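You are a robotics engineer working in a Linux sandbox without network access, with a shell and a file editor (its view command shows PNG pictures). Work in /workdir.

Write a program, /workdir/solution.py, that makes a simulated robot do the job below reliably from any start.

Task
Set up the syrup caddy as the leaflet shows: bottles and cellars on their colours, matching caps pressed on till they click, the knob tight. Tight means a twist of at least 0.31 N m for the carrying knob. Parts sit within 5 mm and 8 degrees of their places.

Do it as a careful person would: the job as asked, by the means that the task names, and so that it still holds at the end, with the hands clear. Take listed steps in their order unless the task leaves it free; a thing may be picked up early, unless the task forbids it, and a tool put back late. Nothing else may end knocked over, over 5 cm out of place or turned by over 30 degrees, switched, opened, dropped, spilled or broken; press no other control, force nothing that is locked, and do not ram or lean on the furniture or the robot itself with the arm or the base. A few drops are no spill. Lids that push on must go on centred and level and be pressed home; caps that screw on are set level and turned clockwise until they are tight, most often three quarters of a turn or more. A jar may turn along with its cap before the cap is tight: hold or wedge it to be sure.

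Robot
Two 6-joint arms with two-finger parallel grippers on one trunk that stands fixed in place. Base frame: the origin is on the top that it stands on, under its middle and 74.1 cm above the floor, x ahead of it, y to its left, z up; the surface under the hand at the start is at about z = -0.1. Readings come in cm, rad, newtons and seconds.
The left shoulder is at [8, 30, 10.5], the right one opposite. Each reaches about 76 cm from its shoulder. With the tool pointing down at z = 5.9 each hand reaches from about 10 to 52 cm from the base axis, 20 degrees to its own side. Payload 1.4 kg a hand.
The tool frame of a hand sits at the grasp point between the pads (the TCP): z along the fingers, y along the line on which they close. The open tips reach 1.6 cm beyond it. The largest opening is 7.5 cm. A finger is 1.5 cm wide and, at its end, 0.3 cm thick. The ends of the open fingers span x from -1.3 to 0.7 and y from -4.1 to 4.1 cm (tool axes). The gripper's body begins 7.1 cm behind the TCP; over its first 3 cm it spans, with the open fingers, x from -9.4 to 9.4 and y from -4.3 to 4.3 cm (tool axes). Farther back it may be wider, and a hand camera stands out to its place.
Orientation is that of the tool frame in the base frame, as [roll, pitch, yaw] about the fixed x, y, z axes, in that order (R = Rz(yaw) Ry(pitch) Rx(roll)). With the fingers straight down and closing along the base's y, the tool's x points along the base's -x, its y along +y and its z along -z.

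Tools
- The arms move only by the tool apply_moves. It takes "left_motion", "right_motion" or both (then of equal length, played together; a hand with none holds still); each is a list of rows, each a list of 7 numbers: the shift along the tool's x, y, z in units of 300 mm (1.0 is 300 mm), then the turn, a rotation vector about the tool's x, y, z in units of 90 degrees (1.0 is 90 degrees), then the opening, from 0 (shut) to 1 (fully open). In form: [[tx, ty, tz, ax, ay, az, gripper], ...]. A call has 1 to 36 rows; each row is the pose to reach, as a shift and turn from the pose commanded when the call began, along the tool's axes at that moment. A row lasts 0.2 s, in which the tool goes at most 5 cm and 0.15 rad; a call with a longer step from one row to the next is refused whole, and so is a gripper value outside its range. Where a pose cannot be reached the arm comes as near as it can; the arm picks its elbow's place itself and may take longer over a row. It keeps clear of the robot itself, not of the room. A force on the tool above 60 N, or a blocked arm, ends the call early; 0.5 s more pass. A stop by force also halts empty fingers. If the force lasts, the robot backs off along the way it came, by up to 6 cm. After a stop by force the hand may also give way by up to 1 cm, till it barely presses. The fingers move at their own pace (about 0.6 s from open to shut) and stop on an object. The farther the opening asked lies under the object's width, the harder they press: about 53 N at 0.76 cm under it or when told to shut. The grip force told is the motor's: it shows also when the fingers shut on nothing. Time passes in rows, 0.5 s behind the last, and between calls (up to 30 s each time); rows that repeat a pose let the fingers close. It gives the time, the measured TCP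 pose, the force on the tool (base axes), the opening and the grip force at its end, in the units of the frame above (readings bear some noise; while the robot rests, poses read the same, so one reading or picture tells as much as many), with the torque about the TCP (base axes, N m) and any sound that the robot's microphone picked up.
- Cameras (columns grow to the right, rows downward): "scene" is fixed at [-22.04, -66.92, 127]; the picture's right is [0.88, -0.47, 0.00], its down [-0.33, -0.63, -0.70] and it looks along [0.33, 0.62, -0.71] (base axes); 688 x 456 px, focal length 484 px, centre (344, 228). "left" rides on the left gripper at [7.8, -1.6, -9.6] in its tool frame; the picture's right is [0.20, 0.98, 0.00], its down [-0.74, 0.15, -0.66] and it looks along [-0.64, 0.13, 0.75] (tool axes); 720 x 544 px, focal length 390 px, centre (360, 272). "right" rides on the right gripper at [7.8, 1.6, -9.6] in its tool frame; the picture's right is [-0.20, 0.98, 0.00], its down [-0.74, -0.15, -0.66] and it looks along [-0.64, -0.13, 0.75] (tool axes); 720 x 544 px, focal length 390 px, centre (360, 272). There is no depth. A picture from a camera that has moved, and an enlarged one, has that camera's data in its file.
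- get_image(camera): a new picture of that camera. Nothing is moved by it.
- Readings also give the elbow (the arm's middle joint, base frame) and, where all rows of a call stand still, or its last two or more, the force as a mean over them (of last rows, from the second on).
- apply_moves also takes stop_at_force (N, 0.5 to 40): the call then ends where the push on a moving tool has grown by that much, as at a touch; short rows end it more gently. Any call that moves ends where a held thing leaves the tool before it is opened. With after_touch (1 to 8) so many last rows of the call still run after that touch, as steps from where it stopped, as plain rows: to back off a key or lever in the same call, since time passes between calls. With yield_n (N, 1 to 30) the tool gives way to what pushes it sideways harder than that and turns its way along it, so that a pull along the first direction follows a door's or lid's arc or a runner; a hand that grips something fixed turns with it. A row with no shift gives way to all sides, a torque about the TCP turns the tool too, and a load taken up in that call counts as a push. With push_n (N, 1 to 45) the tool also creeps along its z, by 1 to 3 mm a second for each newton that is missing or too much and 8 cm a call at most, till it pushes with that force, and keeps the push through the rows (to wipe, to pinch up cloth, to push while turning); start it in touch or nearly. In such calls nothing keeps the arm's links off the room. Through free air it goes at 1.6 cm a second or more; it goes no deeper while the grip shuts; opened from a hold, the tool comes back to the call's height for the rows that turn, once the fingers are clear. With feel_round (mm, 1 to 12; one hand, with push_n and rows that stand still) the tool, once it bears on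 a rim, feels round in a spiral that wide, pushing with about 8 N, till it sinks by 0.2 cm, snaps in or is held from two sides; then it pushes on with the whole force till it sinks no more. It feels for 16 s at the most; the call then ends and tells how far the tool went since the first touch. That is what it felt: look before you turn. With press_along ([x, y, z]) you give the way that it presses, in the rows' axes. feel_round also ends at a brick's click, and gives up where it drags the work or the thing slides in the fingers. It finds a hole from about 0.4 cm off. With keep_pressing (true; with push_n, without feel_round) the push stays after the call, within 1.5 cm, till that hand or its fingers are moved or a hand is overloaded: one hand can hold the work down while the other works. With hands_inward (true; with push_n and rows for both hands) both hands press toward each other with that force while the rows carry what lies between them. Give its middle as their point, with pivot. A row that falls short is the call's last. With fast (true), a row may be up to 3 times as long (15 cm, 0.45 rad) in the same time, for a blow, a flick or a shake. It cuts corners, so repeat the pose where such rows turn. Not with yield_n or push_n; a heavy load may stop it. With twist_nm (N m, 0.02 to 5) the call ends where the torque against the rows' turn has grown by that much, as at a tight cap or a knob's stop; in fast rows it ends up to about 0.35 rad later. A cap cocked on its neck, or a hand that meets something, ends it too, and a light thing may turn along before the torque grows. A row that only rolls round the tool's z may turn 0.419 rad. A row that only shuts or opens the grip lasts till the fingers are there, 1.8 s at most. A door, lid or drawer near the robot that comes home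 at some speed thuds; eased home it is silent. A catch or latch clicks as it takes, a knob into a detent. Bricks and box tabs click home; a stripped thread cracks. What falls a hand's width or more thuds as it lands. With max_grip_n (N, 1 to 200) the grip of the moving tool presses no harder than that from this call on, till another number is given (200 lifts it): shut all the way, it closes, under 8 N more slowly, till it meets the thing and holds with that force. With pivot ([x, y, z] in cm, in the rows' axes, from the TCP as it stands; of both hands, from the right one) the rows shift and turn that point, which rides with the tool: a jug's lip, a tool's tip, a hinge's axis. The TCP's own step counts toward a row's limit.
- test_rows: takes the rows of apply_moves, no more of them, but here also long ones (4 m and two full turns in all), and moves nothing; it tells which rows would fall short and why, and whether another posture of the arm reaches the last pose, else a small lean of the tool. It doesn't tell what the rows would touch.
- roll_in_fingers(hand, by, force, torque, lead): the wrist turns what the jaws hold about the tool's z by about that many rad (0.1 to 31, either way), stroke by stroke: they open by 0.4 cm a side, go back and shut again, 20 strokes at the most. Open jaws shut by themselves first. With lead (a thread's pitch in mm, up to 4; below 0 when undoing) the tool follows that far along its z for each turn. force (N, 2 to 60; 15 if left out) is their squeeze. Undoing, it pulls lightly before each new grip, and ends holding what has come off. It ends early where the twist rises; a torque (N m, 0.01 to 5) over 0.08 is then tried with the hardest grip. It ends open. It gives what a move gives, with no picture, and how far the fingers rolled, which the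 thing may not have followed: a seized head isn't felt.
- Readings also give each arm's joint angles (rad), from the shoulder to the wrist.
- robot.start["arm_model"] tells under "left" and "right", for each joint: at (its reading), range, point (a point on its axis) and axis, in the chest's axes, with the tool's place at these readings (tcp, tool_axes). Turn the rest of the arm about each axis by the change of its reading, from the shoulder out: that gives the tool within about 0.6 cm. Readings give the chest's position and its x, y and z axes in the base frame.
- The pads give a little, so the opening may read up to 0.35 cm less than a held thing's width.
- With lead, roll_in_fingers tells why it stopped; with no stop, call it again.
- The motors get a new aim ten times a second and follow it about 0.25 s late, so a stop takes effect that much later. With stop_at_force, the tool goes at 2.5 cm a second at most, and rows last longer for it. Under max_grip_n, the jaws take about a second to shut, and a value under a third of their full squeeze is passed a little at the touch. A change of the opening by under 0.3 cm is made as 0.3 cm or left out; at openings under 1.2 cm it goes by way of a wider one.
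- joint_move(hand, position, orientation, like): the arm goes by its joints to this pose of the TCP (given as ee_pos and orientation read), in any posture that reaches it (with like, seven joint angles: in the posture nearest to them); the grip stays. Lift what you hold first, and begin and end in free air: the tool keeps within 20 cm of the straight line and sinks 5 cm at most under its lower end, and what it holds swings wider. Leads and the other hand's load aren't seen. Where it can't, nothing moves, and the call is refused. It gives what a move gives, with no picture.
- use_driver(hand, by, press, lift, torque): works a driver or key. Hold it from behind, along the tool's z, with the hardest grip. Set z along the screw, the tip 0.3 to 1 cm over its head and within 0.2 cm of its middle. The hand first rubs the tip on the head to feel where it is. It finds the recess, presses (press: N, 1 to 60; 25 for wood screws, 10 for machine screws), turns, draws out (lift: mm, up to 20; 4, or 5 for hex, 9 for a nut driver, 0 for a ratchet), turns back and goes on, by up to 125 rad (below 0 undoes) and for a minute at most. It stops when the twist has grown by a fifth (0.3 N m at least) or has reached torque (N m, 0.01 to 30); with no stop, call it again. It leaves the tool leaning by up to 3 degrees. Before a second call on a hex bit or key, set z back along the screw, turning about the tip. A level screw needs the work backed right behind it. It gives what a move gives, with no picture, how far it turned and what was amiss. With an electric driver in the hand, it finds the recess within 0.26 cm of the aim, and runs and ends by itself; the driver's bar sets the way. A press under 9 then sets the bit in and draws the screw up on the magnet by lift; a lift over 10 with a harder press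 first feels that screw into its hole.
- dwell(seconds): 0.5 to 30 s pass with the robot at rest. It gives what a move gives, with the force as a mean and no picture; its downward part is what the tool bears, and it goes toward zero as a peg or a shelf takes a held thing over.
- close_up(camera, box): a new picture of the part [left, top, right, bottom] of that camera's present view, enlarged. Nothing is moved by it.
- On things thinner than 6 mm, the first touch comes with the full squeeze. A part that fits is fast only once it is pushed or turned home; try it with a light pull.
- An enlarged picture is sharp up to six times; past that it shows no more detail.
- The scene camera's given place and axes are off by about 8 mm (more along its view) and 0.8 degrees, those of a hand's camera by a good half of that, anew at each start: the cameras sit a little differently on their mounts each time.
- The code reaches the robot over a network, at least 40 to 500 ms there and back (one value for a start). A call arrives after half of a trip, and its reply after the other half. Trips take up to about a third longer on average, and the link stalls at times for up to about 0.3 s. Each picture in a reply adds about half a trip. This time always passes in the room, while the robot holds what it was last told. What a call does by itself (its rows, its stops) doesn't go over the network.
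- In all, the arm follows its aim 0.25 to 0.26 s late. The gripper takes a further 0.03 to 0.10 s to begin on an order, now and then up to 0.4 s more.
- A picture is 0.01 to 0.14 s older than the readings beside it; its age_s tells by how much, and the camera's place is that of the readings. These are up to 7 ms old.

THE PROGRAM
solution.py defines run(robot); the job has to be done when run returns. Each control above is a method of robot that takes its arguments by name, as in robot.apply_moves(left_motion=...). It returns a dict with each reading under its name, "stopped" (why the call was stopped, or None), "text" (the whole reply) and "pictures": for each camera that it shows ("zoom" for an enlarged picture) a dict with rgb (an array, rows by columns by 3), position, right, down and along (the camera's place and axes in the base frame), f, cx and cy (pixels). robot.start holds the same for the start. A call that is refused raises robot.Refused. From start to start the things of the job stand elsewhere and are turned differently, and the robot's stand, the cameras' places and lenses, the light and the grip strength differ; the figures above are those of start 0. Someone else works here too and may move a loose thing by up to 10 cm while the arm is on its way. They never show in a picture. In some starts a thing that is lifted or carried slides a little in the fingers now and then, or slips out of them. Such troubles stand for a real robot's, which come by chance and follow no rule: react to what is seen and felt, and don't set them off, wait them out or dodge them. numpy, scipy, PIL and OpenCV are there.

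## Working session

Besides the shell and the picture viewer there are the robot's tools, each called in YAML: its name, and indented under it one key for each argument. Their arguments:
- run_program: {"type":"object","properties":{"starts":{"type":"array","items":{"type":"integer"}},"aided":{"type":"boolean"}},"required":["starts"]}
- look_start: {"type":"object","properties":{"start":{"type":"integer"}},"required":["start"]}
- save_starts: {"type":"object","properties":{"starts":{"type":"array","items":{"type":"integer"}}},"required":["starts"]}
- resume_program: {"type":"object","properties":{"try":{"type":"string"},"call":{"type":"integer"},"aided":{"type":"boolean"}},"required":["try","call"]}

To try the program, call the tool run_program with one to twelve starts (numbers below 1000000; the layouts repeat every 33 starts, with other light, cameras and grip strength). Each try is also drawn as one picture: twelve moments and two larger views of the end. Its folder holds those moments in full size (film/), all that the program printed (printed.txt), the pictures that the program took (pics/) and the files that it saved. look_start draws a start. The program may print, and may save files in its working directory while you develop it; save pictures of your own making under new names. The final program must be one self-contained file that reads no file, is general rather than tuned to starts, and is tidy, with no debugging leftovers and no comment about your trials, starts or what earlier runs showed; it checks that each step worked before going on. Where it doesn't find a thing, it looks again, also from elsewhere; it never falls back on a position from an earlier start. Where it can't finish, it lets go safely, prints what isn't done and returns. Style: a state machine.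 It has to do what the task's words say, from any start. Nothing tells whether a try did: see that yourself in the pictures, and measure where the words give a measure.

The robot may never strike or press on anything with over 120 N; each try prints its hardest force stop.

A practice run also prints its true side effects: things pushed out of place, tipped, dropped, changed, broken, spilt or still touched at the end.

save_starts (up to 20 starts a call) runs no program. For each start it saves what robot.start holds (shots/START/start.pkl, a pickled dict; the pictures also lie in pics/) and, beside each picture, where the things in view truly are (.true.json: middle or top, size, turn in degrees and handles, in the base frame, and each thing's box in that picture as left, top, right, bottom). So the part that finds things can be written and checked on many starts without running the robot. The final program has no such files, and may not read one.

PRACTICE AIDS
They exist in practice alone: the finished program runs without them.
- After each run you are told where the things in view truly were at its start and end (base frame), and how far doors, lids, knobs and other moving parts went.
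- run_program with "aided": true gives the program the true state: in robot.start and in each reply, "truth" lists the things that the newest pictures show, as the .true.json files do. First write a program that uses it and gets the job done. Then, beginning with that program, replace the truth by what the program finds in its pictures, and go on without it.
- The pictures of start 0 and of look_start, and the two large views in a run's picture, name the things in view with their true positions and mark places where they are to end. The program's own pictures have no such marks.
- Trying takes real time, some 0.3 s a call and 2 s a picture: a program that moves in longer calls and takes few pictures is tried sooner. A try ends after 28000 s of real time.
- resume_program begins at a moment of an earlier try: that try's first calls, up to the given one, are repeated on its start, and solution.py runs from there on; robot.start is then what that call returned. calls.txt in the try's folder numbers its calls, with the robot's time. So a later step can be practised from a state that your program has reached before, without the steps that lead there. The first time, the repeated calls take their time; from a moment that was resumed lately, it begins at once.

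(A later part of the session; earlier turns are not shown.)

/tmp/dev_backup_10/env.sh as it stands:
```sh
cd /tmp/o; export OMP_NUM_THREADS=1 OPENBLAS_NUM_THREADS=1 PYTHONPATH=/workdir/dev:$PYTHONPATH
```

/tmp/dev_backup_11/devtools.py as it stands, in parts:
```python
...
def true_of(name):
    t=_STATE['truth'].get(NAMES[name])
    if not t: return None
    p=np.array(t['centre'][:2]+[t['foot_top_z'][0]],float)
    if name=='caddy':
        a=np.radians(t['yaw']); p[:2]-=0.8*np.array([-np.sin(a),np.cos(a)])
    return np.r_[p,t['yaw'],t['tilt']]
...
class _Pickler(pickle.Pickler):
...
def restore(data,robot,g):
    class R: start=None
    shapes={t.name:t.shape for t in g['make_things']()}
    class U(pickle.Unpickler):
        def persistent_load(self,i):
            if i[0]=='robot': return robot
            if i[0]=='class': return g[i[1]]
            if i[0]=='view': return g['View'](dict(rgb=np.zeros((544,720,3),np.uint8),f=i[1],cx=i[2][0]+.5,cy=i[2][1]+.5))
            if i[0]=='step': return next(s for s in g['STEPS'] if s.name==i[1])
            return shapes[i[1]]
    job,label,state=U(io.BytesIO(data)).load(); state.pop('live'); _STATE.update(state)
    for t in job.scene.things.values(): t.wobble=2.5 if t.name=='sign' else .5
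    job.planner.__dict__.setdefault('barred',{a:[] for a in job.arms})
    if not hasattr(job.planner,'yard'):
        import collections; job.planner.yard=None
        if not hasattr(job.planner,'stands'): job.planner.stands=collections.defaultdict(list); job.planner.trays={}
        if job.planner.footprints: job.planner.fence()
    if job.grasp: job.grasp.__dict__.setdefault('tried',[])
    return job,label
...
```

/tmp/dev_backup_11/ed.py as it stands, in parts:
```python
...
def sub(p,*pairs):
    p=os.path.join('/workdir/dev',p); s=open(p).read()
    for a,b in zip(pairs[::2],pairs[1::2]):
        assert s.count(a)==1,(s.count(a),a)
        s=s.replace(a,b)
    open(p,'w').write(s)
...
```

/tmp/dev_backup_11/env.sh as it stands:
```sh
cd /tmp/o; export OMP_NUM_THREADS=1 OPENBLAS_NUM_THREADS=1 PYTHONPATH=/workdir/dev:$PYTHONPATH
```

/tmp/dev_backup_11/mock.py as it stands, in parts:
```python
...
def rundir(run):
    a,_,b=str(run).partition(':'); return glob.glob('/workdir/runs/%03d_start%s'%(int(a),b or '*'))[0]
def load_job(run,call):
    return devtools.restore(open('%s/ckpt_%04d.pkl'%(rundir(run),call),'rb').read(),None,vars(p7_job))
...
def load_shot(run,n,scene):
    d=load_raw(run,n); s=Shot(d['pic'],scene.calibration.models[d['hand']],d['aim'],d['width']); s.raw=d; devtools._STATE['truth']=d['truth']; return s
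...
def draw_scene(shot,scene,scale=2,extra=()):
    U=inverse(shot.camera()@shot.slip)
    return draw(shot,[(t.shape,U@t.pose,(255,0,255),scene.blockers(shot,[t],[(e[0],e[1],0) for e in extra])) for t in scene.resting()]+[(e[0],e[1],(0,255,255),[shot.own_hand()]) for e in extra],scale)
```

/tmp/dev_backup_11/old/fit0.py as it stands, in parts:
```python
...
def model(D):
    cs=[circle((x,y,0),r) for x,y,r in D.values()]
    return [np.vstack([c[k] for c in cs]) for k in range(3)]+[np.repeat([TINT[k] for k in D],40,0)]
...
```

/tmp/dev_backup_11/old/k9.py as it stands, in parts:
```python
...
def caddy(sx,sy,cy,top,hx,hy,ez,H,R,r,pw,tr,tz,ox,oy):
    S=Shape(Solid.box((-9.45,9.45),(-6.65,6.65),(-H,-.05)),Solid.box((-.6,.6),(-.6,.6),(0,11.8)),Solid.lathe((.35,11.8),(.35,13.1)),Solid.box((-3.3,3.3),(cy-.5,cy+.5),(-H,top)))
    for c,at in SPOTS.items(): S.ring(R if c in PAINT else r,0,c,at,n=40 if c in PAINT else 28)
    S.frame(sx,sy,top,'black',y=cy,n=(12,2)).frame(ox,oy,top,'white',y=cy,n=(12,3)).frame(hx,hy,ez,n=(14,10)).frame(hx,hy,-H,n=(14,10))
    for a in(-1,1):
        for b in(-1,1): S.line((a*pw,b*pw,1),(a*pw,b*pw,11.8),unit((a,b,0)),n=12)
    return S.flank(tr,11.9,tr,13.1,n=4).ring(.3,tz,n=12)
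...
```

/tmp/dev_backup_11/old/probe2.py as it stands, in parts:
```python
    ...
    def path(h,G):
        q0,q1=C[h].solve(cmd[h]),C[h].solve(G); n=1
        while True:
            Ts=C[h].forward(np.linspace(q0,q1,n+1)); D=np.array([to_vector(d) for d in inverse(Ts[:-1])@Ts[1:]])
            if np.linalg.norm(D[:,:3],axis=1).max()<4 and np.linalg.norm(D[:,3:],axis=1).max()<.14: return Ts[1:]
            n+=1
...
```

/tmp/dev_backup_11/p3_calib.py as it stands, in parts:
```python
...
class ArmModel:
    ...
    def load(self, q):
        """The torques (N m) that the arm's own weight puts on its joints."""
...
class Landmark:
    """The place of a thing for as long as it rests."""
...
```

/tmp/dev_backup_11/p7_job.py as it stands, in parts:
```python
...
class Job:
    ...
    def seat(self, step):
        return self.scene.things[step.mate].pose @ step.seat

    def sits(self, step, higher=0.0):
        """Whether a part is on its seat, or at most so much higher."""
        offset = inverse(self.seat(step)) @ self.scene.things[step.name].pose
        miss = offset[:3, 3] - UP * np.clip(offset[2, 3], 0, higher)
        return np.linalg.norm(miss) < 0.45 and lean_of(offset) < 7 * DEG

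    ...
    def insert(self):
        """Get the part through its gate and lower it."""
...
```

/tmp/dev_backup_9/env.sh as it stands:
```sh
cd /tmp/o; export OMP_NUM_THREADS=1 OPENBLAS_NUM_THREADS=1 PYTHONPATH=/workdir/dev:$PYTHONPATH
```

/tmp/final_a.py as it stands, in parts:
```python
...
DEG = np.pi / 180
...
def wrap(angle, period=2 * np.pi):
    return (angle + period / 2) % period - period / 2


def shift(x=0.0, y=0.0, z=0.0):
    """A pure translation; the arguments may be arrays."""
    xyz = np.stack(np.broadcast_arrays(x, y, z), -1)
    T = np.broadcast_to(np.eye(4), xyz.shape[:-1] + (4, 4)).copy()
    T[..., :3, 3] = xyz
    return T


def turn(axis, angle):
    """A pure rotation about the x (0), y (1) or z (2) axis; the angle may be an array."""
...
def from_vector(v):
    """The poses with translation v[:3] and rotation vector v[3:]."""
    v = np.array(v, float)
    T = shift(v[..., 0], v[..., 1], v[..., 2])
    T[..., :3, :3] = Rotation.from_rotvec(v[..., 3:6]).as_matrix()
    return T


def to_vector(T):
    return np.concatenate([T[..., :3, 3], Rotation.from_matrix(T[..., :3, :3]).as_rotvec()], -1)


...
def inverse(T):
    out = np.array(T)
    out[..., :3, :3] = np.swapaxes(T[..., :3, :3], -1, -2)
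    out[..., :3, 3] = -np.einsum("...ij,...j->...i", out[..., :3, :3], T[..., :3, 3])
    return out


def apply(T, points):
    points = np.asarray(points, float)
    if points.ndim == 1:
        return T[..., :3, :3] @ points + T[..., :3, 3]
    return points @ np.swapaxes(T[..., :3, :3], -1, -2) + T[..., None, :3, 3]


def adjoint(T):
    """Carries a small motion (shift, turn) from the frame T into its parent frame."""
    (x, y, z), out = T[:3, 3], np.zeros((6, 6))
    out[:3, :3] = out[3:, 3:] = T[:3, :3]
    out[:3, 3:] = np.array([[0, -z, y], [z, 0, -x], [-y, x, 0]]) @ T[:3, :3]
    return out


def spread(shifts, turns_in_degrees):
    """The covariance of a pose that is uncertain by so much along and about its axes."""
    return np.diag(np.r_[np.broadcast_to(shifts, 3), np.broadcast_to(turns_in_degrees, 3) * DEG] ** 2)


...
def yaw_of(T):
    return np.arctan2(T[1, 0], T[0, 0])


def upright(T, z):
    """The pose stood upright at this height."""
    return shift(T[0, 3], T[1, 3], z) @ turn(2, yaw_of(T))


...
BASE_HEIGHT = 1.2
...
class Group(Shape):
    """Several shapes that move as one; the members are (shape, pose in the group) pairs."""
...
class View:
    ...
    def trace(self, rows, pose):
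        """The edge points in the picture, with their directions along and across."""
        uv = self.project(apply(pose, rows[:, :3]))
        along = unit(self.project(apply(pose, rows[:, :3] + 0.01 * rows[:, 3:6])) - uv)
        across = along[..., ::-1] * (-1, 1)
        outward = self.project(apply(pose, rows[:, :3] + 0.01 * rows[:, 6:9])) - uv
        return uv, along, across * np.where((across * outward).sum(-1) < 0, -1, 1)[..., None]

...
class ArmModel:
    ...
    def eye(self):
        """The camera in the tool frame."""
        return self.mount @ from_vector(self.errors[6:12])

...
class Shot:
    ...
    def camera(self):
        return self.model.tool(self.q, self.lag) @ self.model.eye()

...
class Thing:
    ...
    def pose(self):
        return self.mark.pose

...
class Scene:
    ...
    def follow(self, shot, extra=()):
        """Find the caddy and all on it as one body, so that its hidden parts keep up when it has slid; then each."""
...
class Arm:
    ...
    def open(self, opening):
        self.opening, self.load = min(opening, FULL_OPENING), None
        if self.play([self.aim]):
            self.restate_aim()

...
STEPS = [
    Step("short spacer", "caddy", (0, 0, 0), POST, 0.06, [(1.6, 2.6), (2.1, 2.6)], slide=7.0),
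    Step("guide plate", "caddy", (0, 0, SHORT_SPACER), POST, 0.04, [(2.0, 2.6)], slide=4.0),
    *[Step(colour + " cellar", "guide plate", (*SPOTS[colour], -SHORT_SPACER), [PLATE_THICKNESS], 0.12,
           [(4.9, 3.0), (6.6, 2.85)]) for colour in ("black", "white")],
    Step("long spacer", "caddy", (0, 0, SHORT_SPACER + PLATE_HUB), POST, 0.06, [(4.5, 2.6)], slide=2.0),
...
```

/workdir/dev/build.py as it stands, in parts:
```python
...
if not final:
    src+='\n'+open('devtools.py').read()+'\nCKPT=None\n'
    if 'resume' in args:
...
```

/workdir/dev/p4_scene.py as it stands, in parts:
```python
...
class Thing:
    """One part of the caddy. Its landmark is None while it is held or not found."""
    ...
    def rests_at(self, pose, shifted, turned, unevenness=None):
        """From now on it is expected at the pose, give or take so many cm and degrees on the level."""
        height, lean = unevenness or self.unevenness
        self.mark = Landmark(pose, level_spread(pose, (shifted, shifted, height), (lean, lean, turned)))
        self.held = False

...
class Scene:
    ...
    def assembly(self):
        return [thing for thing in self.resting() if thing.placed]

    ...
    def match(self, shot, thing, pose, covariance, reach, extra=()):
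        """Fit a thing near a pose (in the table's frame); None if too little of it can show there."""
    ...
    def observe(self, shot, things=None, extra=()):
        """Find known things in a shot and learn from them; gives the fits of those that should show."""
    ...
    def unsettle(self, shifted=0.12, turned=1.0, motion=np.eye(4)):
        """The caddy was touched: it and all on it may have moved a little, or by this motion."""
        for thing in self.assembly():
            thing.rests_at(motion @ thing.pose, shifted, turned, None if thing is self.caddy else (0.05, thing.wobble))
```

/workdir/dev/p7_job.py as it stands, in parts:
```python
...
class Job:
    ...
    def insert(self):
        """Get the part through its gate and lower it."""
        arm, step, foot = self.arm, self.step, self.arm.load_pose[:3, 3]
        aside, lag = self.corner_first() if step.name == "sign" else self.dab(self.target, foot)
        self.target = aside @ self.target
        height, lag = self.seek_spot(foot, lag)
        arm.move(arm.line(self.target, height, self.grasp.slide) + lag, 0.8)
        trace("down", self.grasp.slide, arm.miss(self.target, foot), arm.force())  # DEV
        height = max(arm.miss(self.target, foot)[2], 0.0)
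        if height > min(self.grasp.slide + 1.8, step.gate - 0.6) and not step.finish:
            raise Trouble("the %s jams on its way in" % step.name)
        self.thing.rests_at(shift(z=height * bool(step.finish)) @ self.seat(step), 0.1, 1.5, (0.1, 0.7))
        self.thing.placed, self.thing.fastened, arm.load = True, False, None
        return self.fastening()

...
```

```bash
cd /workdir/dev; cat p3_calib.py
```

```text
from p2_vision import *  # DEV


# ------------------------------------------------------------- calibration

class ArmModel:
    """Where an arm's tool and camera truly are for given motor readings; z = 0 is the table top."""

    # Joint offsets, camera mount, stand, sag per N m and play: what to expect, and how surely.
    USUAL = np.r_[np.zeros(14), 0.6, np.r_[0, -0.8, 0, 0.05, 0.11, 0.22, 1.1, -0.08, 0, 0, 0, -0.04, -0.03] * DEG]
    DOUBT = np.r_[np.r_[0.5, 0.5, 0.8, 3.0, 1.5, 3.0] * DEG, [0.6] * 3, [0.45 * DEG] * 3,
                  0.15, 0.15, 0.6, [0.45 * DEG] * 3, np.r_[0.03, 0.05, 0.12, 0.35, [0.03] * 6] * DEG]

    def __init__(self, start, hand):
        self.chain = Chain(start, hand)
        self.mount = inverse(read_pose(start, hand)) @ camera_pose(start["pictures"][hand])
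        self.home = self.chain.solve(read_pose(start, hand))
        self.errors = self.USUAL.copy()

    def load(self, q):
        """The torques (N m) that the arm's own weight puts on its joints."""
        frames = self.chain.frames(q)
        at = [frame[..., :3, 3] for frame in frames]
        centres = [(at[k] + at[k + 1]) / 2 for k in range(3)] + [at[3], apply(frames[4], (-3.6, 0, -9))]
        torque = np.zeros(np.shape(q))
        for k, axis in enumerate((1, 1, 1, 0)):
            for mass, centre in zip((1.5, 1.0, 0.47, 0.4, 0.6)[k:], centres[k:]):
                torque[..., k + 1] += (np.cross(centre - at[k], -0.0981 * mass * UP) * frames[k][..., :3, axis]).sum(-1)
        return torque

    def bend(self, q, lag, errors):
        """How far the joints truly are from their readings."""
        sag = np.zeros(errors.shape[:-1] + (6,))
        sag[..., 1:5] = errors[..., 18:22]
        return errors[..., :6] + sag * self.load(q) + errors[..., 22:28] * np.tanh(lag / 0.002)

    def base(self, errors):
        """Carries the bent arm's frames into the table's; the tool's place reads about true where it starts."""
        read, bent = (self.chain.forward(self.home + off)[..., :3, 3] for off in (0, self.bend(self.home, 0.0, errors)))
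        return shift(*read) @ from_vector(errors[..., 12:18]) @ shift(*-bent.T)

    def frames(self, q, lag=0.0):
        base = self.base(self.errors)
        return [base @ frame for frame in self.chain.frames(q + self.bend(q, lag, self.errors))]

    def tool(self, q, lag=0.0):
        return self.frames(q, lag)[-1]

    def eye(self):
        """The camera in the tool frame."""
        return self.mount @ from_vector(self.errors[6:12])

    def joints_for(self, T):
        """The readings at which the tool is truly at T."""
        true = self.chain.solve(inverse(self.base(self.errors)) @ T)
        return true - self.bend(true - self.errors[:6], 0.0, self.errors)

    def room(self, q):
        """How far both the readings and the true joints are from their limits."""
        true = self.chain.solve(shift(z=-self.errors[14]) @ self.tool(q))
        return np.minimum(self.chain.room(q), self.chain.room(true))

    def cameras(self, q, lag):
        """The camera's poses at these readings, and how they move with each of the errors."""
        errors = self.errors + np.vstack([np.zeros(28), 1e-5 * np.eye(28)])
        q, lag = q[:, None], lag[:, None]
        poses = (self.base(errors) @ self.chain.forward(q + self.bend(q, lag, errors))
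                 @ self.mount @ from_vector(errors[:, 6:12]))
        return poses[:, 0], small_vector(inverse(poses[:, :1]) @ poses[:, 1:]).swapaxes(1, 2) / 1e-5


class Landmark:
    """The place of a thing for as long as it rests."""

    def __init__(self, pose, covariance):
        self.pose, self.expected, self.covariance = pose, pose, covariance


class Shot:
    """A hand camera's picture, with the arm's readings and the landmarks found in it."""

    def __init__(self, picture, model, aim, opening):
        self.view, self.model, self.opening = View(picture), model, round(opening, 1)
        self.q = model.chain.solve(camera_pose(picture) @ inverse(model.mount))
        self.lag = aim - self.q
        self.sightings = {}
        self.slip = np.eye(4)   # how the camera stood off the calibration in this one picture

    def camera(self):
        return self.model.tool(self.q, self.lag) @ self.model.eye()

    def own_hand(self):
        return hand_shape(self.opening), inverse(self.model.eye()), 0.2

    def correction(self):
        """Takes true poses near this view to those that the calibration will report there."""
        return self.camera() @ inverse(self.camera() @ self.slip)


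class Calibration:
    """Adjusts both arms' errors and the landmarks to all that the hand cameras have seen."""

    VIEW_NOISE = spread(0.04, 0.08)
    SHAPE_NOISE = spread(0.015, 0.1)

    def __init__(self, start):
        self.models = {hand: ArmModel(start, hand) for hand in HANDS}
        self.shots = []
        self.adjust(robust=False)

    def soften(self, fit):
        """A fit's evidence, less the part that flaws of the shape could account for."""
        slope = fit.rows[:, :6]
        return np.linalg.solve(np.linalg.cholesky(np.eye(6) + slope @ self.SHAPE_NOISE @ slope.T), fit.rows)

    def add(self, shot, fits):
        """fits maps landmarks to their fits in the shot."""
        if fits and not shot.sightings:
            self.shots.append(shot)
        shot.sightings.update({mark: [inverse(fit.pose), self.soften(fit), 1.0] for mark, fit in fits.items()})
        for k in range(3 if fits else 0):
            self.adjust(robust=k > 1)

    def doubt(self, shot, mark):
        """The covariance of a landmark's pose as this shot should show it."""
        cameras, motions = shot.model.cameras(shot.q[None], shot.lag[None])
        by_camera = -adjoint(inverse(mark.pose) @ cameras[0])
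        slope = np.zeros((6, len(self.covariance)))
        slope[:, self.columns[shot.model]] = by_camera @ motions[0]
        rest = by_camera @ self.VIEW_NOISE @ by_camera.T
        if mark in self.columns:
            slope[:, self.columns[mark]] = np.eye(6)
        else:
            rest = rest + mark.covariance
        return slope @ self.covariance @ slope.T + rest

    def surprise(self, fit, pose, covariance):
        """How unlikely (chi squared) a fit is for a thing that was expected at the pose."""
        rows = self.soften(fit)
        off = rows[:, :6] @ to_vector(inverse(fit.pose) @ pose) + rows[:, 6]
        return off @ np.linalg.solve(np.eye(6) + rows[:, :6] @ covariance @ rows[:, :6].T, off)

    def adjust(self, robust):
        marks = list(dict.fromkeys(mark for shot in self.shots for mark in shot.sightings))
        self.columns = {model: np.arange(28) + 28 * k for k, model in enumerate(self.models.values())}
        self.columns.update({mark: np.arange(6) + 56 + 6 * k for k, mark in enumerate(marks)})
        size = 56 + 6 * len(marks)
        normal, gradient, slips = np.zeros((size, size)), np.zeros(size), []
        for mark in marks:
            cols, sureness = self.columns[mark], np.linalg.inv(mark.covariance)
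            normal[np.ix_(cols, cols)] = sureness
            gradient[cols] = sureness @ to_vector(inverse(mark.expected) @ mark.pose)
        for model in self.models.values():
            own, shots = self.columns[model], [shot for shot in self.shots if shot.model is model]
            normal[own, own] = model.DOUBT ** -2
            gradient[own] = (model.errors - model.USUAL) / model.DOUBT ** 2
            if not shots:
                continue
            cameras, motions = model.cameras(np.array([s.q for s in shots]), np.array([s.lag for s in shots]))
            for shot, camera, motion in zip(shots, cameras, motions):
                by_camera, by_marks, miss = self.linearise(camera, shot.sightings, robust)
                system = np.c_[by_camera @ motion, by_marks, miss]
                weighted = np.linalg.solve(np.eye(len(miss)) + by_camera @ self.VIEW_NOISE @ by_camera.T, system)
                cols = np.concatenate([own] + [self.columns[mark] for mark in shot.sightings])
                normal[np.ix_(cols, cols)] += system[:, :-1].T @ weighted[:, :-1]
                gradient[cols] += system[:, :-1].T @ weighted[:, -1]
                slips.append((shot, cols, -self.VIEW_NOISE @ by_camera.T @ weighted))
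        self.covariance = np.linalg.inv(normal)
        change = -self.covariance @ gradient
        for model in self.models.values():
            model.errors = model.errors + change[self.columns[model]]
        for mark in marks:
            mark.pose = mark.pose @ from_vector(change[self.columns[mark]])
        for shot, cols, slip in slips:
            shot.slip = from_vector(slip @ np.r_[change[cols], 1])

    def linearise(self, camera, sightings, robust):
        count = 6 * len(sightings)
        by_camera, by_marks, miss = np.zeros((count, 6)), np.zeros((count, count)), np.zeros(count)
        unturn = inverse(camera)
        for k, (mark, sighting) in enumerate(sightings.items()):
            unfit, rows, _ = sighting
            pose = unturn @ mark.pose
            off = rows[:, :6] @ small_vector(unfit @ pose) + rows[:, 6]
            slope = -rows[:, :6] @ adjoint(inverse(pose))
            if robust:
                misfit = off @ np.linalg.solve(np.eye(6) + slope @ self.VIEW_NOISE @ slope.T, off)
                sighting[2] = (1 + misfit / 15) ** -0.5
            part = slice(6 * k, 6 * k + 6)
            by_camera[part], by_marks[part, part], miss[part] = (sighting[2] * x for x in (slope, rows[:, :6], off))
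        return by_camera, by_marks, miss
```

```bash
cd /workdir/dev; . ./env.sh; cat > /tmp/o/a.py <<'EOF'
from mock import *
import os
for f in sorted(glob.glob(rundir('59:243')+'/ckpt_*')):
    c=int(f[-8:-4])
    if not 400<c<560: continue
    job,l=load_job('59:243',c); sc=job.scene
    print(c,l,job.step.name,'caddy',sc.caddy.pose[:2,3],round(yaw_of(sc.caddy.pose)/DEG,1),'plate',sc.things['guide plate'].pose[:2,3],round(yaw_of(sc.things['guide plate'].pose)/DEG,1),true_of('caddy')[3],true_of('guide plate')[3], sc.things['green bottle'].mark and sc.things['green bottle'].pose[:2,3])
for n,ck in ((74,468),(78,488),(82,511)):
    job,_=load_job('59:243',ck); s=load_shot('59:243',n,job.scene); sc=job.scene
    cv2.imwrite('/tmp/o/s%d.png'%n,draw_scene(s,sc,2))
    fits=sc.follow(s); print([(t.name,f.seen,round(f.quality,2)) for t,f in fits.items()])
EOF
python /tmp/o/a.py; grep -c SLID /workdir/runs/05[039]_*/trace.txt
```

```text
428 tighten knob caddy [29.96  4.59] -90.4 plate [29.97  4.56] -92.2 -90.0 -92.0 [28.23 24.86]
431 release knob caddy [29.96  4.59] -90.4 plate [29.97  4.56] -92.2 -90.0 -92.0 [28.23 24.86]
441 check knob caddy [29.96  4.51] -90.3 plate [29.95  4.51] -92.4 -90.0 -92.0 [28.23 24.89]
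445 pick green bottle caddy [29.96  4.51] -90.3 plate [29.95  4.51] -92.4 -90.0 -92.0 [28.23 24.89]
453 line_up green bottle caddy [29.95  4.52] -90.3 plate [29.95  4.52] -92.3 -90.0 -92.0 None
458 insert green bottle caddy [29.96  4.53] -90.3 plate [29.94  4.52] -92.4 -90.0 -92.0 None
466 release green bottle caddy [29.96  4.53] -90.3 plate [29.94  4.52] -92.4 -90.0 -92.0 [32.79 -1.6 ]
468 check green bottle caddy [29.96  4.53] -90.3 plate [29.94  4.52] -92.4 -90.0 -92.0 [32.79 -1.6 ]
469 pick blue bottle caddy [29.87  4.57] -88.6 plate [29.86  4.51] -92.2 -90.0 -92.0 [32.9  -1.46]
474 line_up blue bottle caddy [29.87  4.57] -88.6 plate [29.87  4.51] -92.3 -90.0 -92.0 [32.91 -1.46]
478 insert blue bottle caddy [29.87  4.57] -88.6 plate [29.91  4.54] -92.4 -90.0 -92.0 [32.93 -1.44]
486 release blue bottle caddy [29.87  4.57] -88.6 plate [29.91  4.54] -92.4 -90.0 -92.0 [32.93 -1.44]
488 check blue bottle caddy [29.87  4.57] -88.6 plate [29.91  4.54] -92.4 -90.0 -92.0 [32.93 -1.44]
489 pick red bottle caddy [30.09  4.64] -86.3 plate [30.    4.57] -92.1 -90.0 -92.0 [33.4  -1.23]
496 line_up red bottle caddy [30.09  4.64] -86.3 plate [30.    4.57] -92.1 -90.0 -92.0 [33.4  -1.23]
501 insert red bottle caddy [30.09  4.64] -86.3 plate [29.98  4.55] -92.2 -90.0 -92.0 [33.4  -1.23]
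509 release red bottle caddy [30.09  4.64] -86.3 plate [29.98  4.55] -92.2 -90.0 -92.0 [33.4  -1.23]
511 check red bottle caddy [30.09  4.64] -86.3 plate [29.98  4.55] -92.2 -90.0 -92.0 [33.4  -1.23]
512 pick yellow bottle caddy [29.98  4.53] -85.0 plate [29.86  4.51] -92.0 -90.0 -92.0 [33.42 -1.27]
518 line_up yellow bottle caddy [29.98  4.53] -85.0 plate [29.86  4.51] -92.0 -90.0 -92.0 [33.42 -1.27]
522 insert yellow bottle caddy [29.98  4.53] -85.0 plate [29.91  4.48] -92.3 -90.0 -92.0 [33.42 -1.27]
530 release yellow bottle caddy [29.98  4.53] -85.0 plate [29.91  4.48] -92.3 -90.0 -92.0 [33.42 -1.27]
532 check yellow bottle caddy [29.98  4.53] -85.0 plate [29.91  4.48] -92.3 -90.0 -92.0 [33.42 -1.27]
533 pick green cap caddy [29.98  4.53] -85.0 plate [29.9   4.56] -91.9 -90.0 -92.0 [33.42 -1.27]
541 line_up green cap caddy [29.98  4.53] -85.0 plate [29.9   4.56] -91.9 -90.0 -92.0 [33.42 -1.27]
546 insert green cap caddy [29.98  4.53] -85.0 plate [29.87  4.57] -91.9 -90.0 -92.0 [33.42 -1.27]
[468|918|1] follow (288, 0.69, array([ 0.04, -0.03, -0.03, -0.02,  0.01, -0.09])) (281, 0.71, array([-0.04, -0.09, -0.04, -0.23,  0.3 ,  1.7 ]))
[468|918|1] SLID
[('guide plate', 43, np.float64(0.86)), ('green bottle', 100, np.float64(0.78)), ('knob', 101, np.float64(0.83))]
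[488|952|2] follow (250, 0.58, array([-0.03,  0.02,  0.01, -0.17, -0.08,  0.08])) (259, 0.74, array([-0.07,  0.22,  0.01,  0.56,  0.06,  2.35]))
[488|952|2] SLID
[('guide plate', 39, np.float64(0.92)), ('blue bottle', 102, np.float64(0.88)), ('knob', 86, np.float64(0.91))]
[511|992|2] follow (296, 0.51, array([ 0.03, -0.07, -0.01,  0.02,  0.05,  0.  ])) (296, 0.75, array([ 0.11, -0.11,  0.01, -0.07, -0.3 ,  1.31]))
[511|992|2] SLID
[('guide plate', 36, np.float64(0.81)), ('red bottle', 102, np.float64(0.99)), ('knob', 89, np.float64(0.84))]
/workdir/runs/050_start198/trace.txt:0
/workdir/runs/050_start199/trace.txt:1
/workdir/runs/050_start200/trace.txt:0
/workdir/runs/050_start203/trace.txt:1
/workdir/runs/050_start206/trace.txt:1
/workdir/runs/050_start208/trace.txt:0
/workdir/runs/050_start209/trace.txt:1
/workdir/runs/050_start211/trace.txt:0
/workdir/runs/050_start213/trace.txt:5
/workdir/runs/050_start214/trace.txt:0
/workdir/runs/050_start215/trace.txt:2
/workdir/runs/050_start216/trace.txt:3
/workdir/runs/053_start201/trace.txt:0
/workdir/runs/053_start202/trace.txt:3
/workdir/runs/053_start204/trace.txt:1
/workdir/runs/053_start205/trace.txt:0
/workdir/runs/053_start207/trace.txt:4
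/workdir/runs/053_start210/trace.txt:0
/workdir/runs/053_start212/trace.txt:5
/workdir/runs/053_start217/trace.txt:4
/workdir/runs/053_start231/trace.txt:0
/workdir/runs/053_start236/trace.txt:0
/workdir/runs/053_start242/trace.txt:0
/workdir/runs/053_start247/trace.txt:0
/workdir/runs/059_start232/trace.txt:6
/workdir/runs/059_start233/trace.txt:1
/workdir/runs/059_start235/trace.txt:2
/workdir/runs/059_start237/trace.txt:1
/workdir/runs/059_start238/trace.txt:1
/workdir/runs/059_start239/trace.txt:1
/workdir/runs/059_start240/trace.txt:4
/workdir/runs/059_start243/trace.txt:4
/workdir/runs/059_start244/trace.txt:0
/workdir/runs/059_start246/trace.txt:0
/workdir/runs/059_start248/trace.txt:3
/workdir/runs/059_start249/trace.txt:4
```

View /tmp/o/s74.png

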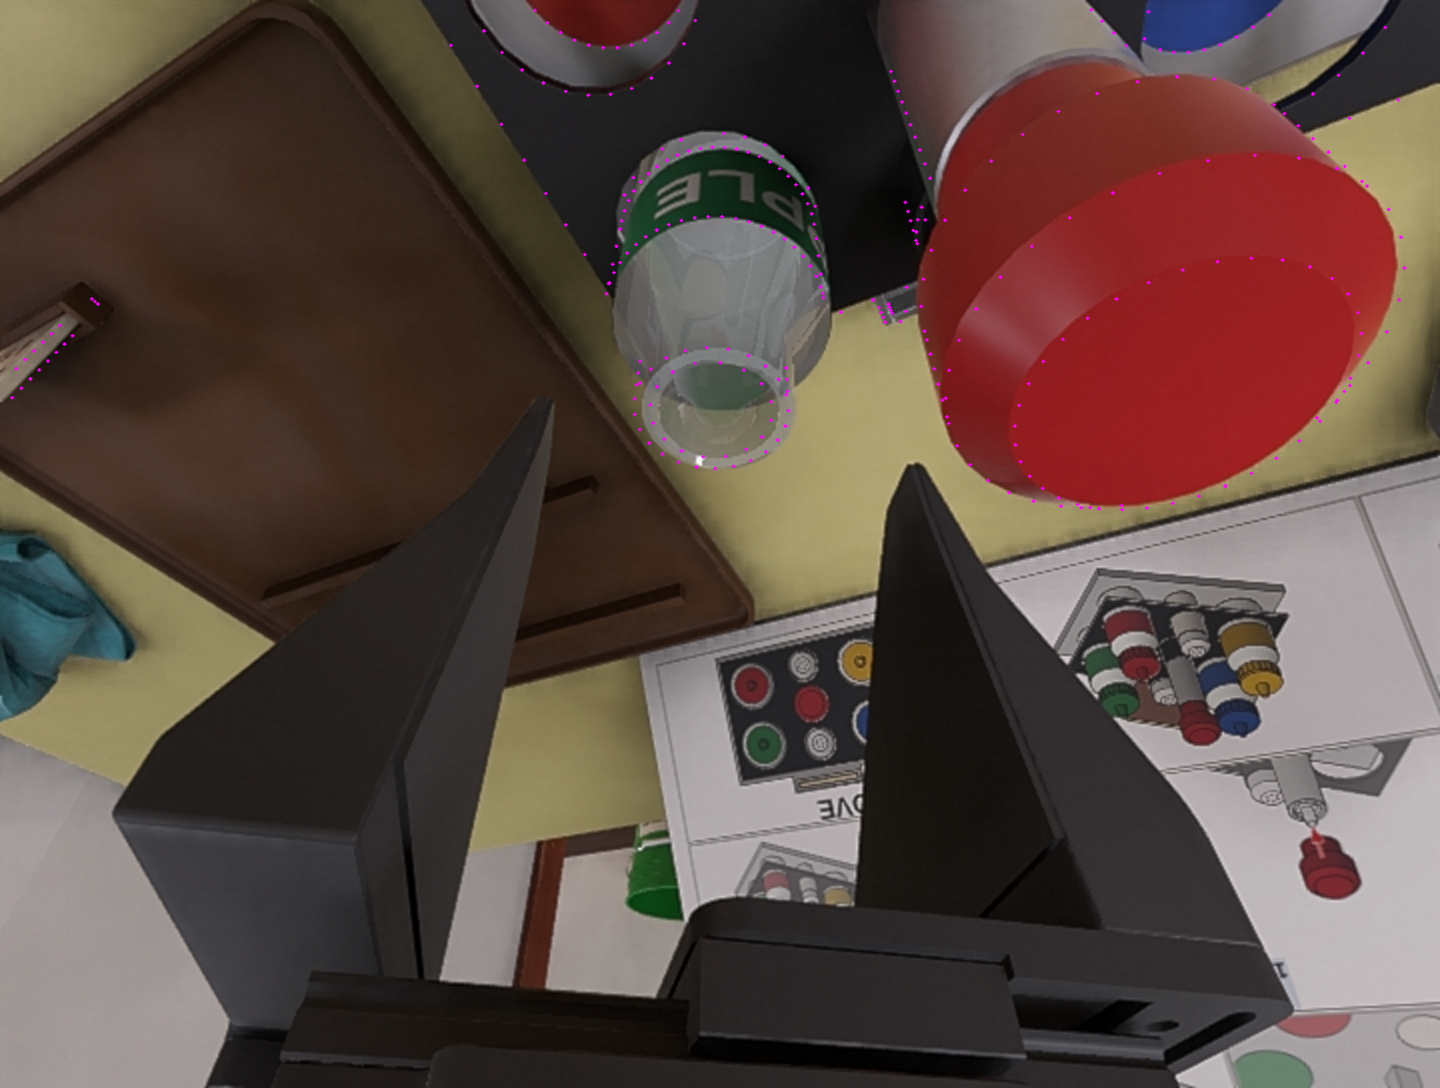

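```bash
cd /workdir/dev; . ./env.sh; sed -n 354,383p /workdir/dev/p4_scene.py; cat > /tmp/o/a.py <<'EOF'
import sys,re,os
from mock import *
def whole(sc,skip):
    parts=[t for t in sc.assembly() if t not in skip]
    w=Thing("caddy",Group([(t.shape,inverse(sc.caddy.pose)@t.pose) for t in parts]),BASE_HEIGHT,sc.caddy.unevenness); w.parts=parts; return w
for run in sys.argv[1:]:
    d=rundir(run); lines=open(d+'/trace.txt').read().split('\n'); ck=None; n=None; first=None
    for l in lines:
        m=re.match(r'\[(\d+)\|.*?\] (.*)',l)
        if not m: continue
        c,t=int(m[1]),m[2]
        if t.startswith('====='): ck=c; lab=t[6:]; k=0
        if t.startswith('shot '): n=int(t.split()[1]); k+=1
        if t.startswith('SLID'):
            job,_=load_job(run,ck); sc=job.scene; shot=load_shot(run,n,sc); old=sc.caddy.pose; tr=true_of('caddy')
            extra=[(sc.things[shot.raw['load']].shape,inverse(shot.model.eye())@shot.raw['load_pose'],.1)] if shot.raw['load'] else []
            out=[]
            mate=sc.things[job.step.mate]
            for skip in ([],[job.thing]+[mate]*mate.name.endswith('bottle')):
                w=whole(sc,skip); a=sc.match(shot,w,old,spread(.03,.1),0.,extra); b=sc.match(shot,w,old,spread((0.6, 0.6, 0.05), (0.15, 0.15, 3)),1.2,extra)
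                if not(a and b): out.append('none'); continue
                P=shot.camera()@b.pose; motion=upright(P,0)@inverse(upright(old,0)); far=np.linalg.norm(apply(motion @ old - old, w.shape.corners), axis=1).max()
                out.append('%d %.2f>%.2f %s %s'%(b.seen,b.quality,a.quality,np.r_[(P-old)[:2,3],wrap(yaw_of(P)-yaw_of(old))/DEG].round(1),'SLID' if b.seen>100 and b.quality>max(.5,a.quality) and far>.3 else '-'))
            print(run,c,lab,k,'true',np.r_[tr[:2]-old[:2,3],wrap(tr[3]*DEG-yaw_of(old))/DEG].round(1),'|',' | '.join(out))
EOF
python /tmp/o/a.py $(ls /workdir/runs | grep -E '^05[39]' | sed 's/_start/:/') 2>&1 | cut -c1-200
```

```text
    def sight_caddy(self, shot):
        """Find the bare caddy in one shot, however poorly the arm is known, and learn from it."""
        caddy, view, camera = self.caddy, shot.view, shot.camera()
        best = Fit(None)
        for pose in Chart([shot]).candidates(caddy.shape.clues, 2 * np.pi, BASE_HEIGHT, count=3):
            fit = Fit(inverse(camera) @ pose)
            for reach in (22, 12, 5):
                fit = view.fit(caddy.shape, fit.pose, [shot.own_hand()], spread(3, 8), reach=reach)
            best = fit if fit.seen >= 100 and fit.quality > best.quality else best
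        trace("sight caddy", best.quality, best.seen)  # DEV
        if best.quality < 0.65 or lean_of(camera @ best.pose) > 15 * DEG:
            return False
        if not caddy.mark or self.calibration.surprise(best, inverse(camera) @ caddy.pose,
                                                       self.calibration.doubt(shot, caddy.mark)) > 30:
            trace("new caddy mark", (camera @ best.pose)[:3, 3])  # DEV
            caddy.rests_at(upright(camera @ best.pose, BASE_HEIGHT), 5, 15)
        self.calibration.add(shot, {caddy.mark: best})
        return True

    def find_assembly(self, shots):
        """Search the shots for the caddy with all that is on it."""
        pose = self.find(self.whole(), Chart(shots))
        self.adrift = pose is None
        if not self.adrift:
            trace("assembly", pose[:2, 3], yaw_of(pose) / DEG, true_of("caddy"))  # DEV
            self.unsettle(0.4, 3.0, pose @ inverse(upright(self.caddy.pose, BASE_HEIGHT)))
            for shot in shots:
                self.observe(shot, self.assembly())

053:202 506 line_up yellow bottle 1 true [ 0.   0.  -0.2] | 199 0.68>0.51 [-0.1 -0.   1.3] SLID | 199 0.68>0.51 [-0.1 -0.   1.3] SLID
053:202 519 check yellow bottle 1 true [ 0.2  0.  -1.4] | 320 0.74>0.61 [-0.2 -0.  -1.3] SLID | 226 0.80>0.82 [-0.  -0.   0.3] -
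053:202 529 line_up green cap 1 true [ 0.4  0.  -0.1] | 524 0.72>0.33 [ 0.5 -0.  -0.6] SLID | 442 0.75>0.37 [ 0.4 -0.  -0.4] SLID
053:204 220 check long spacer 2 true [-0.3 -0.   0.5] | 540 0.84>0.26 [-0.2 -0.2  0.1] SLID | 478 0.94>0.31 [-0.2 -0.2  0.1] SLID
053:207 471 check blue bottle 1 true [-0.1 -0.   0.2] | 241 0.82>0.77 [-0.2 -0.1 -1.1] SLID | 144 1.13>1.10 [-0.1 -0.  -0.2] -
053:207 492 check red bottle 1 true [0.  0.1 1.3] | 262 0.78>0.62 [ 0.1  0.1 -0.8] SLID | 167 0.93>0.94 [0.  0.1 0.1] -
053:207 539 check green bottle 1 true [-0.1 -0.1  2.1] | 274 0.72>0.51 [ 0.1 -0.1 -2.2] SLID | 172 0.88>0.77 [ 0.  -0.  -1.2] -
053:207 572 line_up blue cap 1 true [-0.1 -0.   4.3] | 211 0.65>0.46 [-0.2 -0.1  0.3] - | 154 0.84>0.80 [-0.2 -0.1  0.2] -
053:212 498 line_up red bottle 1 true [-0.  0. -0.] | 244 0.59>0.42 [-0.1 -0.2 -0.9] SLID | 244 0.59>0.42 [-0.1 -0.2 -0.9] SLID
053:212 520 line_up yellow bottle 1 true [0.1 0.3 0.9] | 222 0.50>0.41 [-0.2  0.6  2.1] SLID | 222 0.50>0.41 [-0.2  0.6  2.1] SLID
053:212 545 line_up green cap 1 true [ 0.1 -0.3  0.4] | 441 0.49>0.47 [ 0.  -0.5 -0.8] - | 383 0.49>0.53 [ 0.  -0.2  3.3] -
053:212 661 line_up sign 1 true [-0.2 -0.   0.1] | 567 0.63>0.18 [-0.1  0.4  0.2] SLID | 567 0.63>0.18 [-0.1  0.4  0.2] SLID
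053:212 675 check sign 2 true [-0.1 -0.4 -0.1] | 596 0.55>0.37 [ 0.2 -0.2  0.2] SLID | 514 0.56>0.48 [ 0.2 -0.2 -0.4] SLID
053:217 573 line_up blue cap 1 true [-0.3 -0.1 -0.2] | 238 0.79>0.25 [-0.1 -0.1  1.6] SLID | 229 0.82>0.26 [-0.1 -0.1  1.6] SLID
053:217 589 check blue cap 2 true [-0.1 -0.  -1.7] | 259 0.75>0.64 [ 0.  -0.1  0.8] - | 165 0.60>0.61 [ 0.  -0.   0.3] -
053:217 638 check yellow cap 1 true [-0.   0.1 -1.4] | 286 0.90>0.47 [0.  0.1 1.5] SLID | 142 1.08>1.10 [0.1 0.2 0.1] -
053:217 648 line_up sign 1 true [-0.   0.  -2.9] | 570 0.62>0.42 [ 0.1 -0.  -1.8] SLID | 570 0.62>0.42 [ 0.1 -0.  -1.8] SLID
059:232 463 line_up green bottle 1 true [-0.3 -0.1 -0.1] | 176 0.92>0.24 [-0.3 -0.1 -0.2] SLID | 176 0.92>0.24 [-0.3 -0.1 -0.2] SLID
059:232 483 line_up blue bottle 1 true [-0.1 -0.  -0.5] | 257 0.64>0.38 [0.3 0.1 0.6] SLID | 257 0.64>0.38 [0.3 0.1 0.6] SLID
059:232 486 line_up blue bottle 2 true [-0.1 -0.  -0.5] | 279 0.64>0.21 [ 0.2 -0.1  0.3] SLID | 279 0.64>0.21 [ 0.2 -0.1  0.3] SLID
059:232 502 line_up red bottle 1 true [-0.3  0.  -0. ] | 195 0.75>0.22 [ 0.   0.3 -0.9] SLID | 195 0.75>0.22 [ 0.   0.3 -0.9] SLID
059:232 612 check red cap 1 true [-0.3 -0.1  0.2] | 327 0.78>0.70 [-0.2  0.1 -0.6] SLID | 186 0.91>0.90 [-0.1 -0.   0. ] -
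059:232 622 line_up yellow cap 1 true [-0.1 -0.1  0.8] | 332 0.57>0.42 [ 0.3 -0.2  0.7] SLID | 284 0.61>0.45 [ 0.3 -0.2  0.7] SLID
059:233 638 line_up sign 1 true [-0.1  0.   0.8] | 465 0.53>0.50 [-0.1 -0.1 -0.8] SLID | 465 0.53>0.50 [-0.1 -0.1 -0.8] SLID
059:235 496 line_up red bottle 1 true [-0.1  0.1  0.1] | 265 0.58>0.59 [0.  0.  1.5] - | 265 0.58>0.59 [0.  0.  1.5] -
059:235 537 line_up green cap 1 true [-0.1  0.  -1.4] | 537 0.62>0.59 [ 0.1 -0.1 -0.8] SLID | 461 0.68>0.64 [ 0.1 -0.1 -0.8] SLID
059:237 546 check yellow bottle 1 true [-0.1 -0.2 -0. ] | 315 0.77>0.70 [-0.1  0.   1.7] SLID | 209 0.94>0.91 [-0.1  0.   0.1] -
059:238 98 check guide plate 1 true [-0.1 -0.   0.3] | 245 0.85>0.53 [-0.   0.1  2.2] SLID | 77 0.99>0.99 [-0.   0.   0.2] -
059:239 658 check sign 2 true [-0.  0.  0.] | 337 0.65>0.57 [-0.1  0.1 -0.5] - | 276 0.62>0.64 [-0.1  0.  -0.7] -
059:240 502 check red bottle 1 true [-0.  -0.   0.1] | 290 0.78>0.66 [-0.  -0.   1.5] SLID | 187 0.91>0.91 [-0.  -0.   0.1] -
059:240 510 line_up yellow bottle 1 true [-0.  -0.  -1.5] | 360 0.52>0.47 [ 0.1 -0.  -1.4] SLID | 360 0.52>0.47 [ 0.1 -0.  -1.4] SLID
059:240 593 check red cap 1 true [-0.1  0.1  0.6] | 327 0.79>0.68 [ 0.1  0.2 -0.6] SLID | 194 0.97>0.97 [0.  0.  0.1] -
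059:240 604 line_up yellow cap 1 true [-0.2 -0.1  1.3] | 439 0.81>0.62 [-0.1 -0.2  0.7] SLID | 371 0.79>0.59 [-0.2 -0.2  0.6] SLID
059:243 126 check black cellar 1 true [-0.   0.   0.4] | 365 0.67>0.58 [ 0.1  0.1 -1.8] SLID | 244 0.77>0.60 [ 0.1  0.1 -1.4] SLID
059:243 469 check green bottle 1 true [-0.1 -0.   0.3] | 281 0.71>0.69 [-0.1  0.   1.7] SLID | 189 0.98>0.98 [-0.  -0.  -0.1] -
059:243 489 check blue bottle 1 true [-0.1 -0.1 -1.4] | 259 0.74>0.58 [0.2 0.1 2.3] SLID | 146 0.80>0.82 [ 0.1  0.  -1.8] -
059:243 512 check red bottle 1 true [-0.2 -0.1 -3.7] | 296 0.75>0.51 [-0.1 -0.1  1.3] SLID | 193 0.72>0.69 [-0.1 -0.  -0.1] -
059:248 94 check guide plate 1 true [-0.1  0.   0.2] | 272 0.73>0.57 [ 0.  -0.  -2.3] SLID | 111 0.91>0.85 [0. 0. 0.] -
059:248 121 check black cellar 1 true [-0.1  0.   0.3] | 361 0.82>0.75 [0.1 0.1 1.3] SLID | 234 0.99>0.92 [0.  0.  0.7] -
059:248 477 check green bottle 1 true [-0.2  0.   0.1] | 273 0.76>0.73 [ 0.1 -0.   1.3] SLID | 170 1.09>1.09 [-0. -0.  0.] -
059:249 553 check green cap 1 true [-0.1  0.   0.6] | 309 0.85>0.79 [-0.1  0.2  0.7] SLID | 169 0.89>0.87 [0.  0.  0.1] -
059:249 563 line_up blue cap 1 true [ 0.  -0.2 -0.1] | 241 0.74>0.45 [ 0.  -0.2 -1. ] SLID | 219 0.81>0.41 [ 0.  -0.2 -1. ] SLID
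059:249 587 line_up red cap 1 true [-0.   0.1  1. ] | 512 0.61>0.58 [0.2 0.  0.5] - | 424 0.68>0.65 [0.2 0.  0.8] SLID
059:249 660 check sign 2 true [-0.1  0.   0.5] | 609 0.66>0.20 [-0.2  0.2 -0.4] SLID | 535 0.66>0.17 [-0.2  0.2 -0.4] SLID
```

```bash
cd /workdir/dev; . ./env.sh; rm -rf /tmp/dev_old; cp -r /workdir/dev /tmp/dev_old; grep -n "\.expected\b\|mark\.pose\|Landmark(\|\.mark\.cov" /workdir/dev/p*.py | cut -c1-170
cat > /tmp/o/e2.py <<'EOF'
from ed import *
sub('p3_calib.py',
'''    """The place of a thing for as long as it rests."""

    def __init__(self, pose, covariance):
        self.pose, self.expected, self.covariance = pose, pose, covariance
''',
'''    """The place of a thing for as long as it rests, on the table or on another landmark that carries it along."""

    def __init__(self, pose, covariance, carrier=None):
        self.covariance, self.carrier = covariance, carrier
        self.place = self.expected = inverse(carrier.pose) @ pose if carrier else pose

    @property
    def pose(self):
        return self.carrier.pose @ self.place if self.carrier else self.place
''',
'''        rest = by_camera @ self.VIEW_NOISE @ by_camera.T
        if mark in self.columns:
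            slope[:, self.columns[mark]] = np.eye(6)
        else:
            rest = rest + mark.covariance
''',
'''        rest, carry = by_camera @ self.VIEW_NOISE @ by_camera.T, np.eye(6)
        while mark and mark not in self.columns:
            rest = rest + carry @ mark.covariance @ carry.T
            mark, carry = mark.carrier, carry @ adjoint(inverse(mark.place))
        if mark:
            slope[:, self.columns[mark]] = carry
''',
'''    def adjust(self, robust):
        marks = list(dict.fromkeys(mark for shot in self.shots for mark in shot.sightings))
''',
'''    def on_carrier(self, mark):
        """The columns that bear on a landmark's place on what carries it, and how they do."""
        if not mark.carrier:
            return self.columns[mark], np.eye(6)
        return np.r_[self.columns[mark], self.columns[mark.carrier]], np.c_[np.eye(6), -adjoint(inverse(mark.place))]

    def adjust(self, robust):
        sighted = [mark for shot in self.shots for mark in shot.sightings]
        marks = list(dict.fromkeys(sighted + [mark.carrier for mark in sighted if mark.carrier]))
''',
'''            cols, sureness = self.columns[mark], np.linalg.inv(mark.covariance)
            normal[np.ix_(cols, cols)] = sureness
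            gradient[cols] = sureness @ to_vector(inverse(mark.expected) @ mark.pose)
''',
'''            cols, slope = self.on_carrier(mark)
            sureness = slope.T @ np.linalg.inv(mark.covariance)
            normal[np.ix_(cols, cols)] += sureness @ slope
            gradient[cols] += sureness @ to_vector(inverse(mark.expected) @ mark.place)
''',
'''            mark.pose = mark.pose @ from_vector(change[self.columns[mark]])
''',
'''            cols, slope = self.on_carrier(mark)
            mark.place = mark.place @ from_vector(slope @ change[cols])
''')
sub('p4_scene.py',
'''        """The caddy was touched: it and all on it may have moved a little, or by this motion."""
        for thing in self.assembly():
            thing.rests_at(motion @ thing.pose, shifted, turned, None if thing is self.caddy else (0.05, thing.wobble))
''',
'''        """The caddy was touched: it may have moved a little, or by this motion, and its parts may have stirred."""
        self.caddy.rests_at(motion @ self.caddy.pose, shifted, turned)
        twisted = turned * (0.25 if self.things["knob"].fastened else 1.0)
        for thing in self.assembly():
            if thing is not self.caddy:
                stir = spread((0.4 * shifted, 0.4 * shifted, 0.04), (thing.wobble, thing.wobble, twisted))
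                if thing.mark not in self.calibration.columns:
                    stir = np.maximum(stir, np.diag(np.diag(thing.mark.covariance)))
                thing.mark = Landmark(motion @ thing.pose, stir, self.caddy.mark)
''')
sub('p7_job.py',
'''self.thing.rests_at(shift(z=height * bool(step.finish)) @ self.seat(step), 0.1, 1.5, (0.1, 0.7))''',
'''self.thing.rests_at(shift(z=height * bool(step.finish)) @ self.seat(step), 2 * step.play, 2, (0.05, 0.5))''')
sub('devtools.py',
'''    job,label,state=U(io.BytesIO(data)).load();''',
'''    def _set(self,d):
        if 'pose' in d: d['place']=d.pop('pose'); d['carrier']=None
        self.__dict__.update(d)
    g['Landmark'].__setstate__=_set
    job,label,state=U(io.BytesIO(data)).load();''')
EOF
python /tmp/o/e2.py
cat > /workdir/dev/replay.py <<'EOF'
"""replay.py RUN:start ... : replay the sightings of the assembly; errors of each seat against the visible parts"""
import sys,re,os
if os.environ.get('OLD'): sys.path.insert(0,'/tmp/dev_old')
from mock import *
quiet=[]; builtins.trace=lambda *a: quiet.append(a[0])
def tpose(n):
    t=true_of(n); return shift(*t[:3])@turn(2,t[3]*DEG)
for run in sys.argv[1:]:
    t0=time.process_time(); d=rundir(run); ev=[]; quiet.clear()
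    for l in open(d+'/trace.txt').read().split('\n'):
        m=re.match(r'\[(\d+)\|.*?\] (.*)',l)
        if m and m[2].startswith('====='): ev.append([int(m[1]),*m[2][6:].split(' ',1),[]])
        if m and m[2].startswith('shot '): ev[-1][3].append(int(m[2].split()[1]))
    k=next(i for i,e in enumerate(ev) if e[1]=='pick'); job,_=load_job(run,ev[k][0]); sc=job.scene; out=[]; qs=[]; bad=[]
    for c,lab,name,ns in ev[k:]:
        if name=='None': continue
        job.step=st=next(s for s in STEPS if s.name==name); th=job.thing
        if lab=='insert':
            th.rests_at(job.seat(st),*((.1,1.5,(.1,.7)) if os.environ.get('OLD') else (2*st.play,2,(.05,.5)))); th.placed=True
        if lab=='line_up': th.mark,th.held,th.placed=None,True,False
        if lab=='screw': sc.unsettle()
        if lab=='release':
            th.fastened=bool(st.finish); sc.unsettle()
            if ns:
                shots=[load_shot(run,n,sc) for n in ns]; nxt=load_job(run,next(e[0] for e in ev if e[0]>c))[0].scene.caddy.pose
                sc.unsettle(.4,3.,upright(nxt,0)@inverse(upright(sc.caddy.pose,0)))
                for s in shots: sc.observe(s,sc.assembly())
        for n in ns if lab in('pick','line_up','check') else []:
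            s=load_shot(run,n,sc)
            if lab=='pick': sc.observe(s); continue
            fits=sc.follow(s,[(th.shape,inverse(s.model.eye())@s.raw['load_pose'],.1)] if s.raw['load'] else []); qs+=[f.quality for f in fits.values()]
            if lab=='check' and n==ns[-1] and not job.sits(st): bad.append(name)
            if lab=='line_up' and n==ns[-1] and sc.things['knob'].placed:
                P=sc.things['guide plate'].pose; C=sc.caddy.pose
                if name.endswith('cap'): out.append('%.2f'%np.linalg.norm((job.seat(st)-P)[:2,3]-(true_of(st.mate)-true_of('guide plate'))[:2]))
                else: out.append('%+.1f°'%wrap((yaw_of(C)-yaw_of(P))/DEG-true_of('caddy')[3]+true_of('guide plate')[3],180))
    print(run,' '.join(out),'slid',quiet.count('SLID'),'renewed',quiet.count('renewed'),'q %.3f'%np.mean(qs),bad,'%ds'%(time.process_time()-t0),flush=True)
EOF
R=$(ls /workdir/runs | grep -E '^05[39]' | grep -v 231 | sed 's/_start/:/'); cp /workdir/dev/replay.py /tmp/o/replay_.py
(OLD=1 python /tmp/o/replay_.py $R > /tmp/o/old.txt 2>&1 &) ; python /tmp/o/replay_.py $R > /tmp/o/new.txt 2>&1; sleep 5; paste -d'\n' /tmp/o/old.txt /tmp/o/new.txt | cut -c1-200
```

```text
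/workdir/dev/p3_calib.py:76:        self.pose, self.expected, self.covariance = pose, pose, covariance
/workdir/dev/p3_calib.py:127:        by_camera = -adjoint(inverse(mark.pose) @ cameras[0])
/workdir/dev/p3_calib.py:152:            gradient[cols] = sureness @ to_vector(inverse(mark.expected) @ mark.pose)
/workdir/dev/p3_calib.py:173:            mark.pose = mark.pose @ from_vector(change[self.columns[mark]])
/workdir/dev/p3_calib.py:183:            pose = unturn @ mark.pose
/workdir/dev/p4_scene.py:20:        return self.mark.pose
/workdir/dev/p4_scene.py:25:        self.mark = Landmark(pose, level_spread(pose, (shifted, shifted, height), (lean, lean, turned)))
Still running in the background as job /tmp/bash_jobs.1000/ec348ab49ea2 (pid 18274).
```

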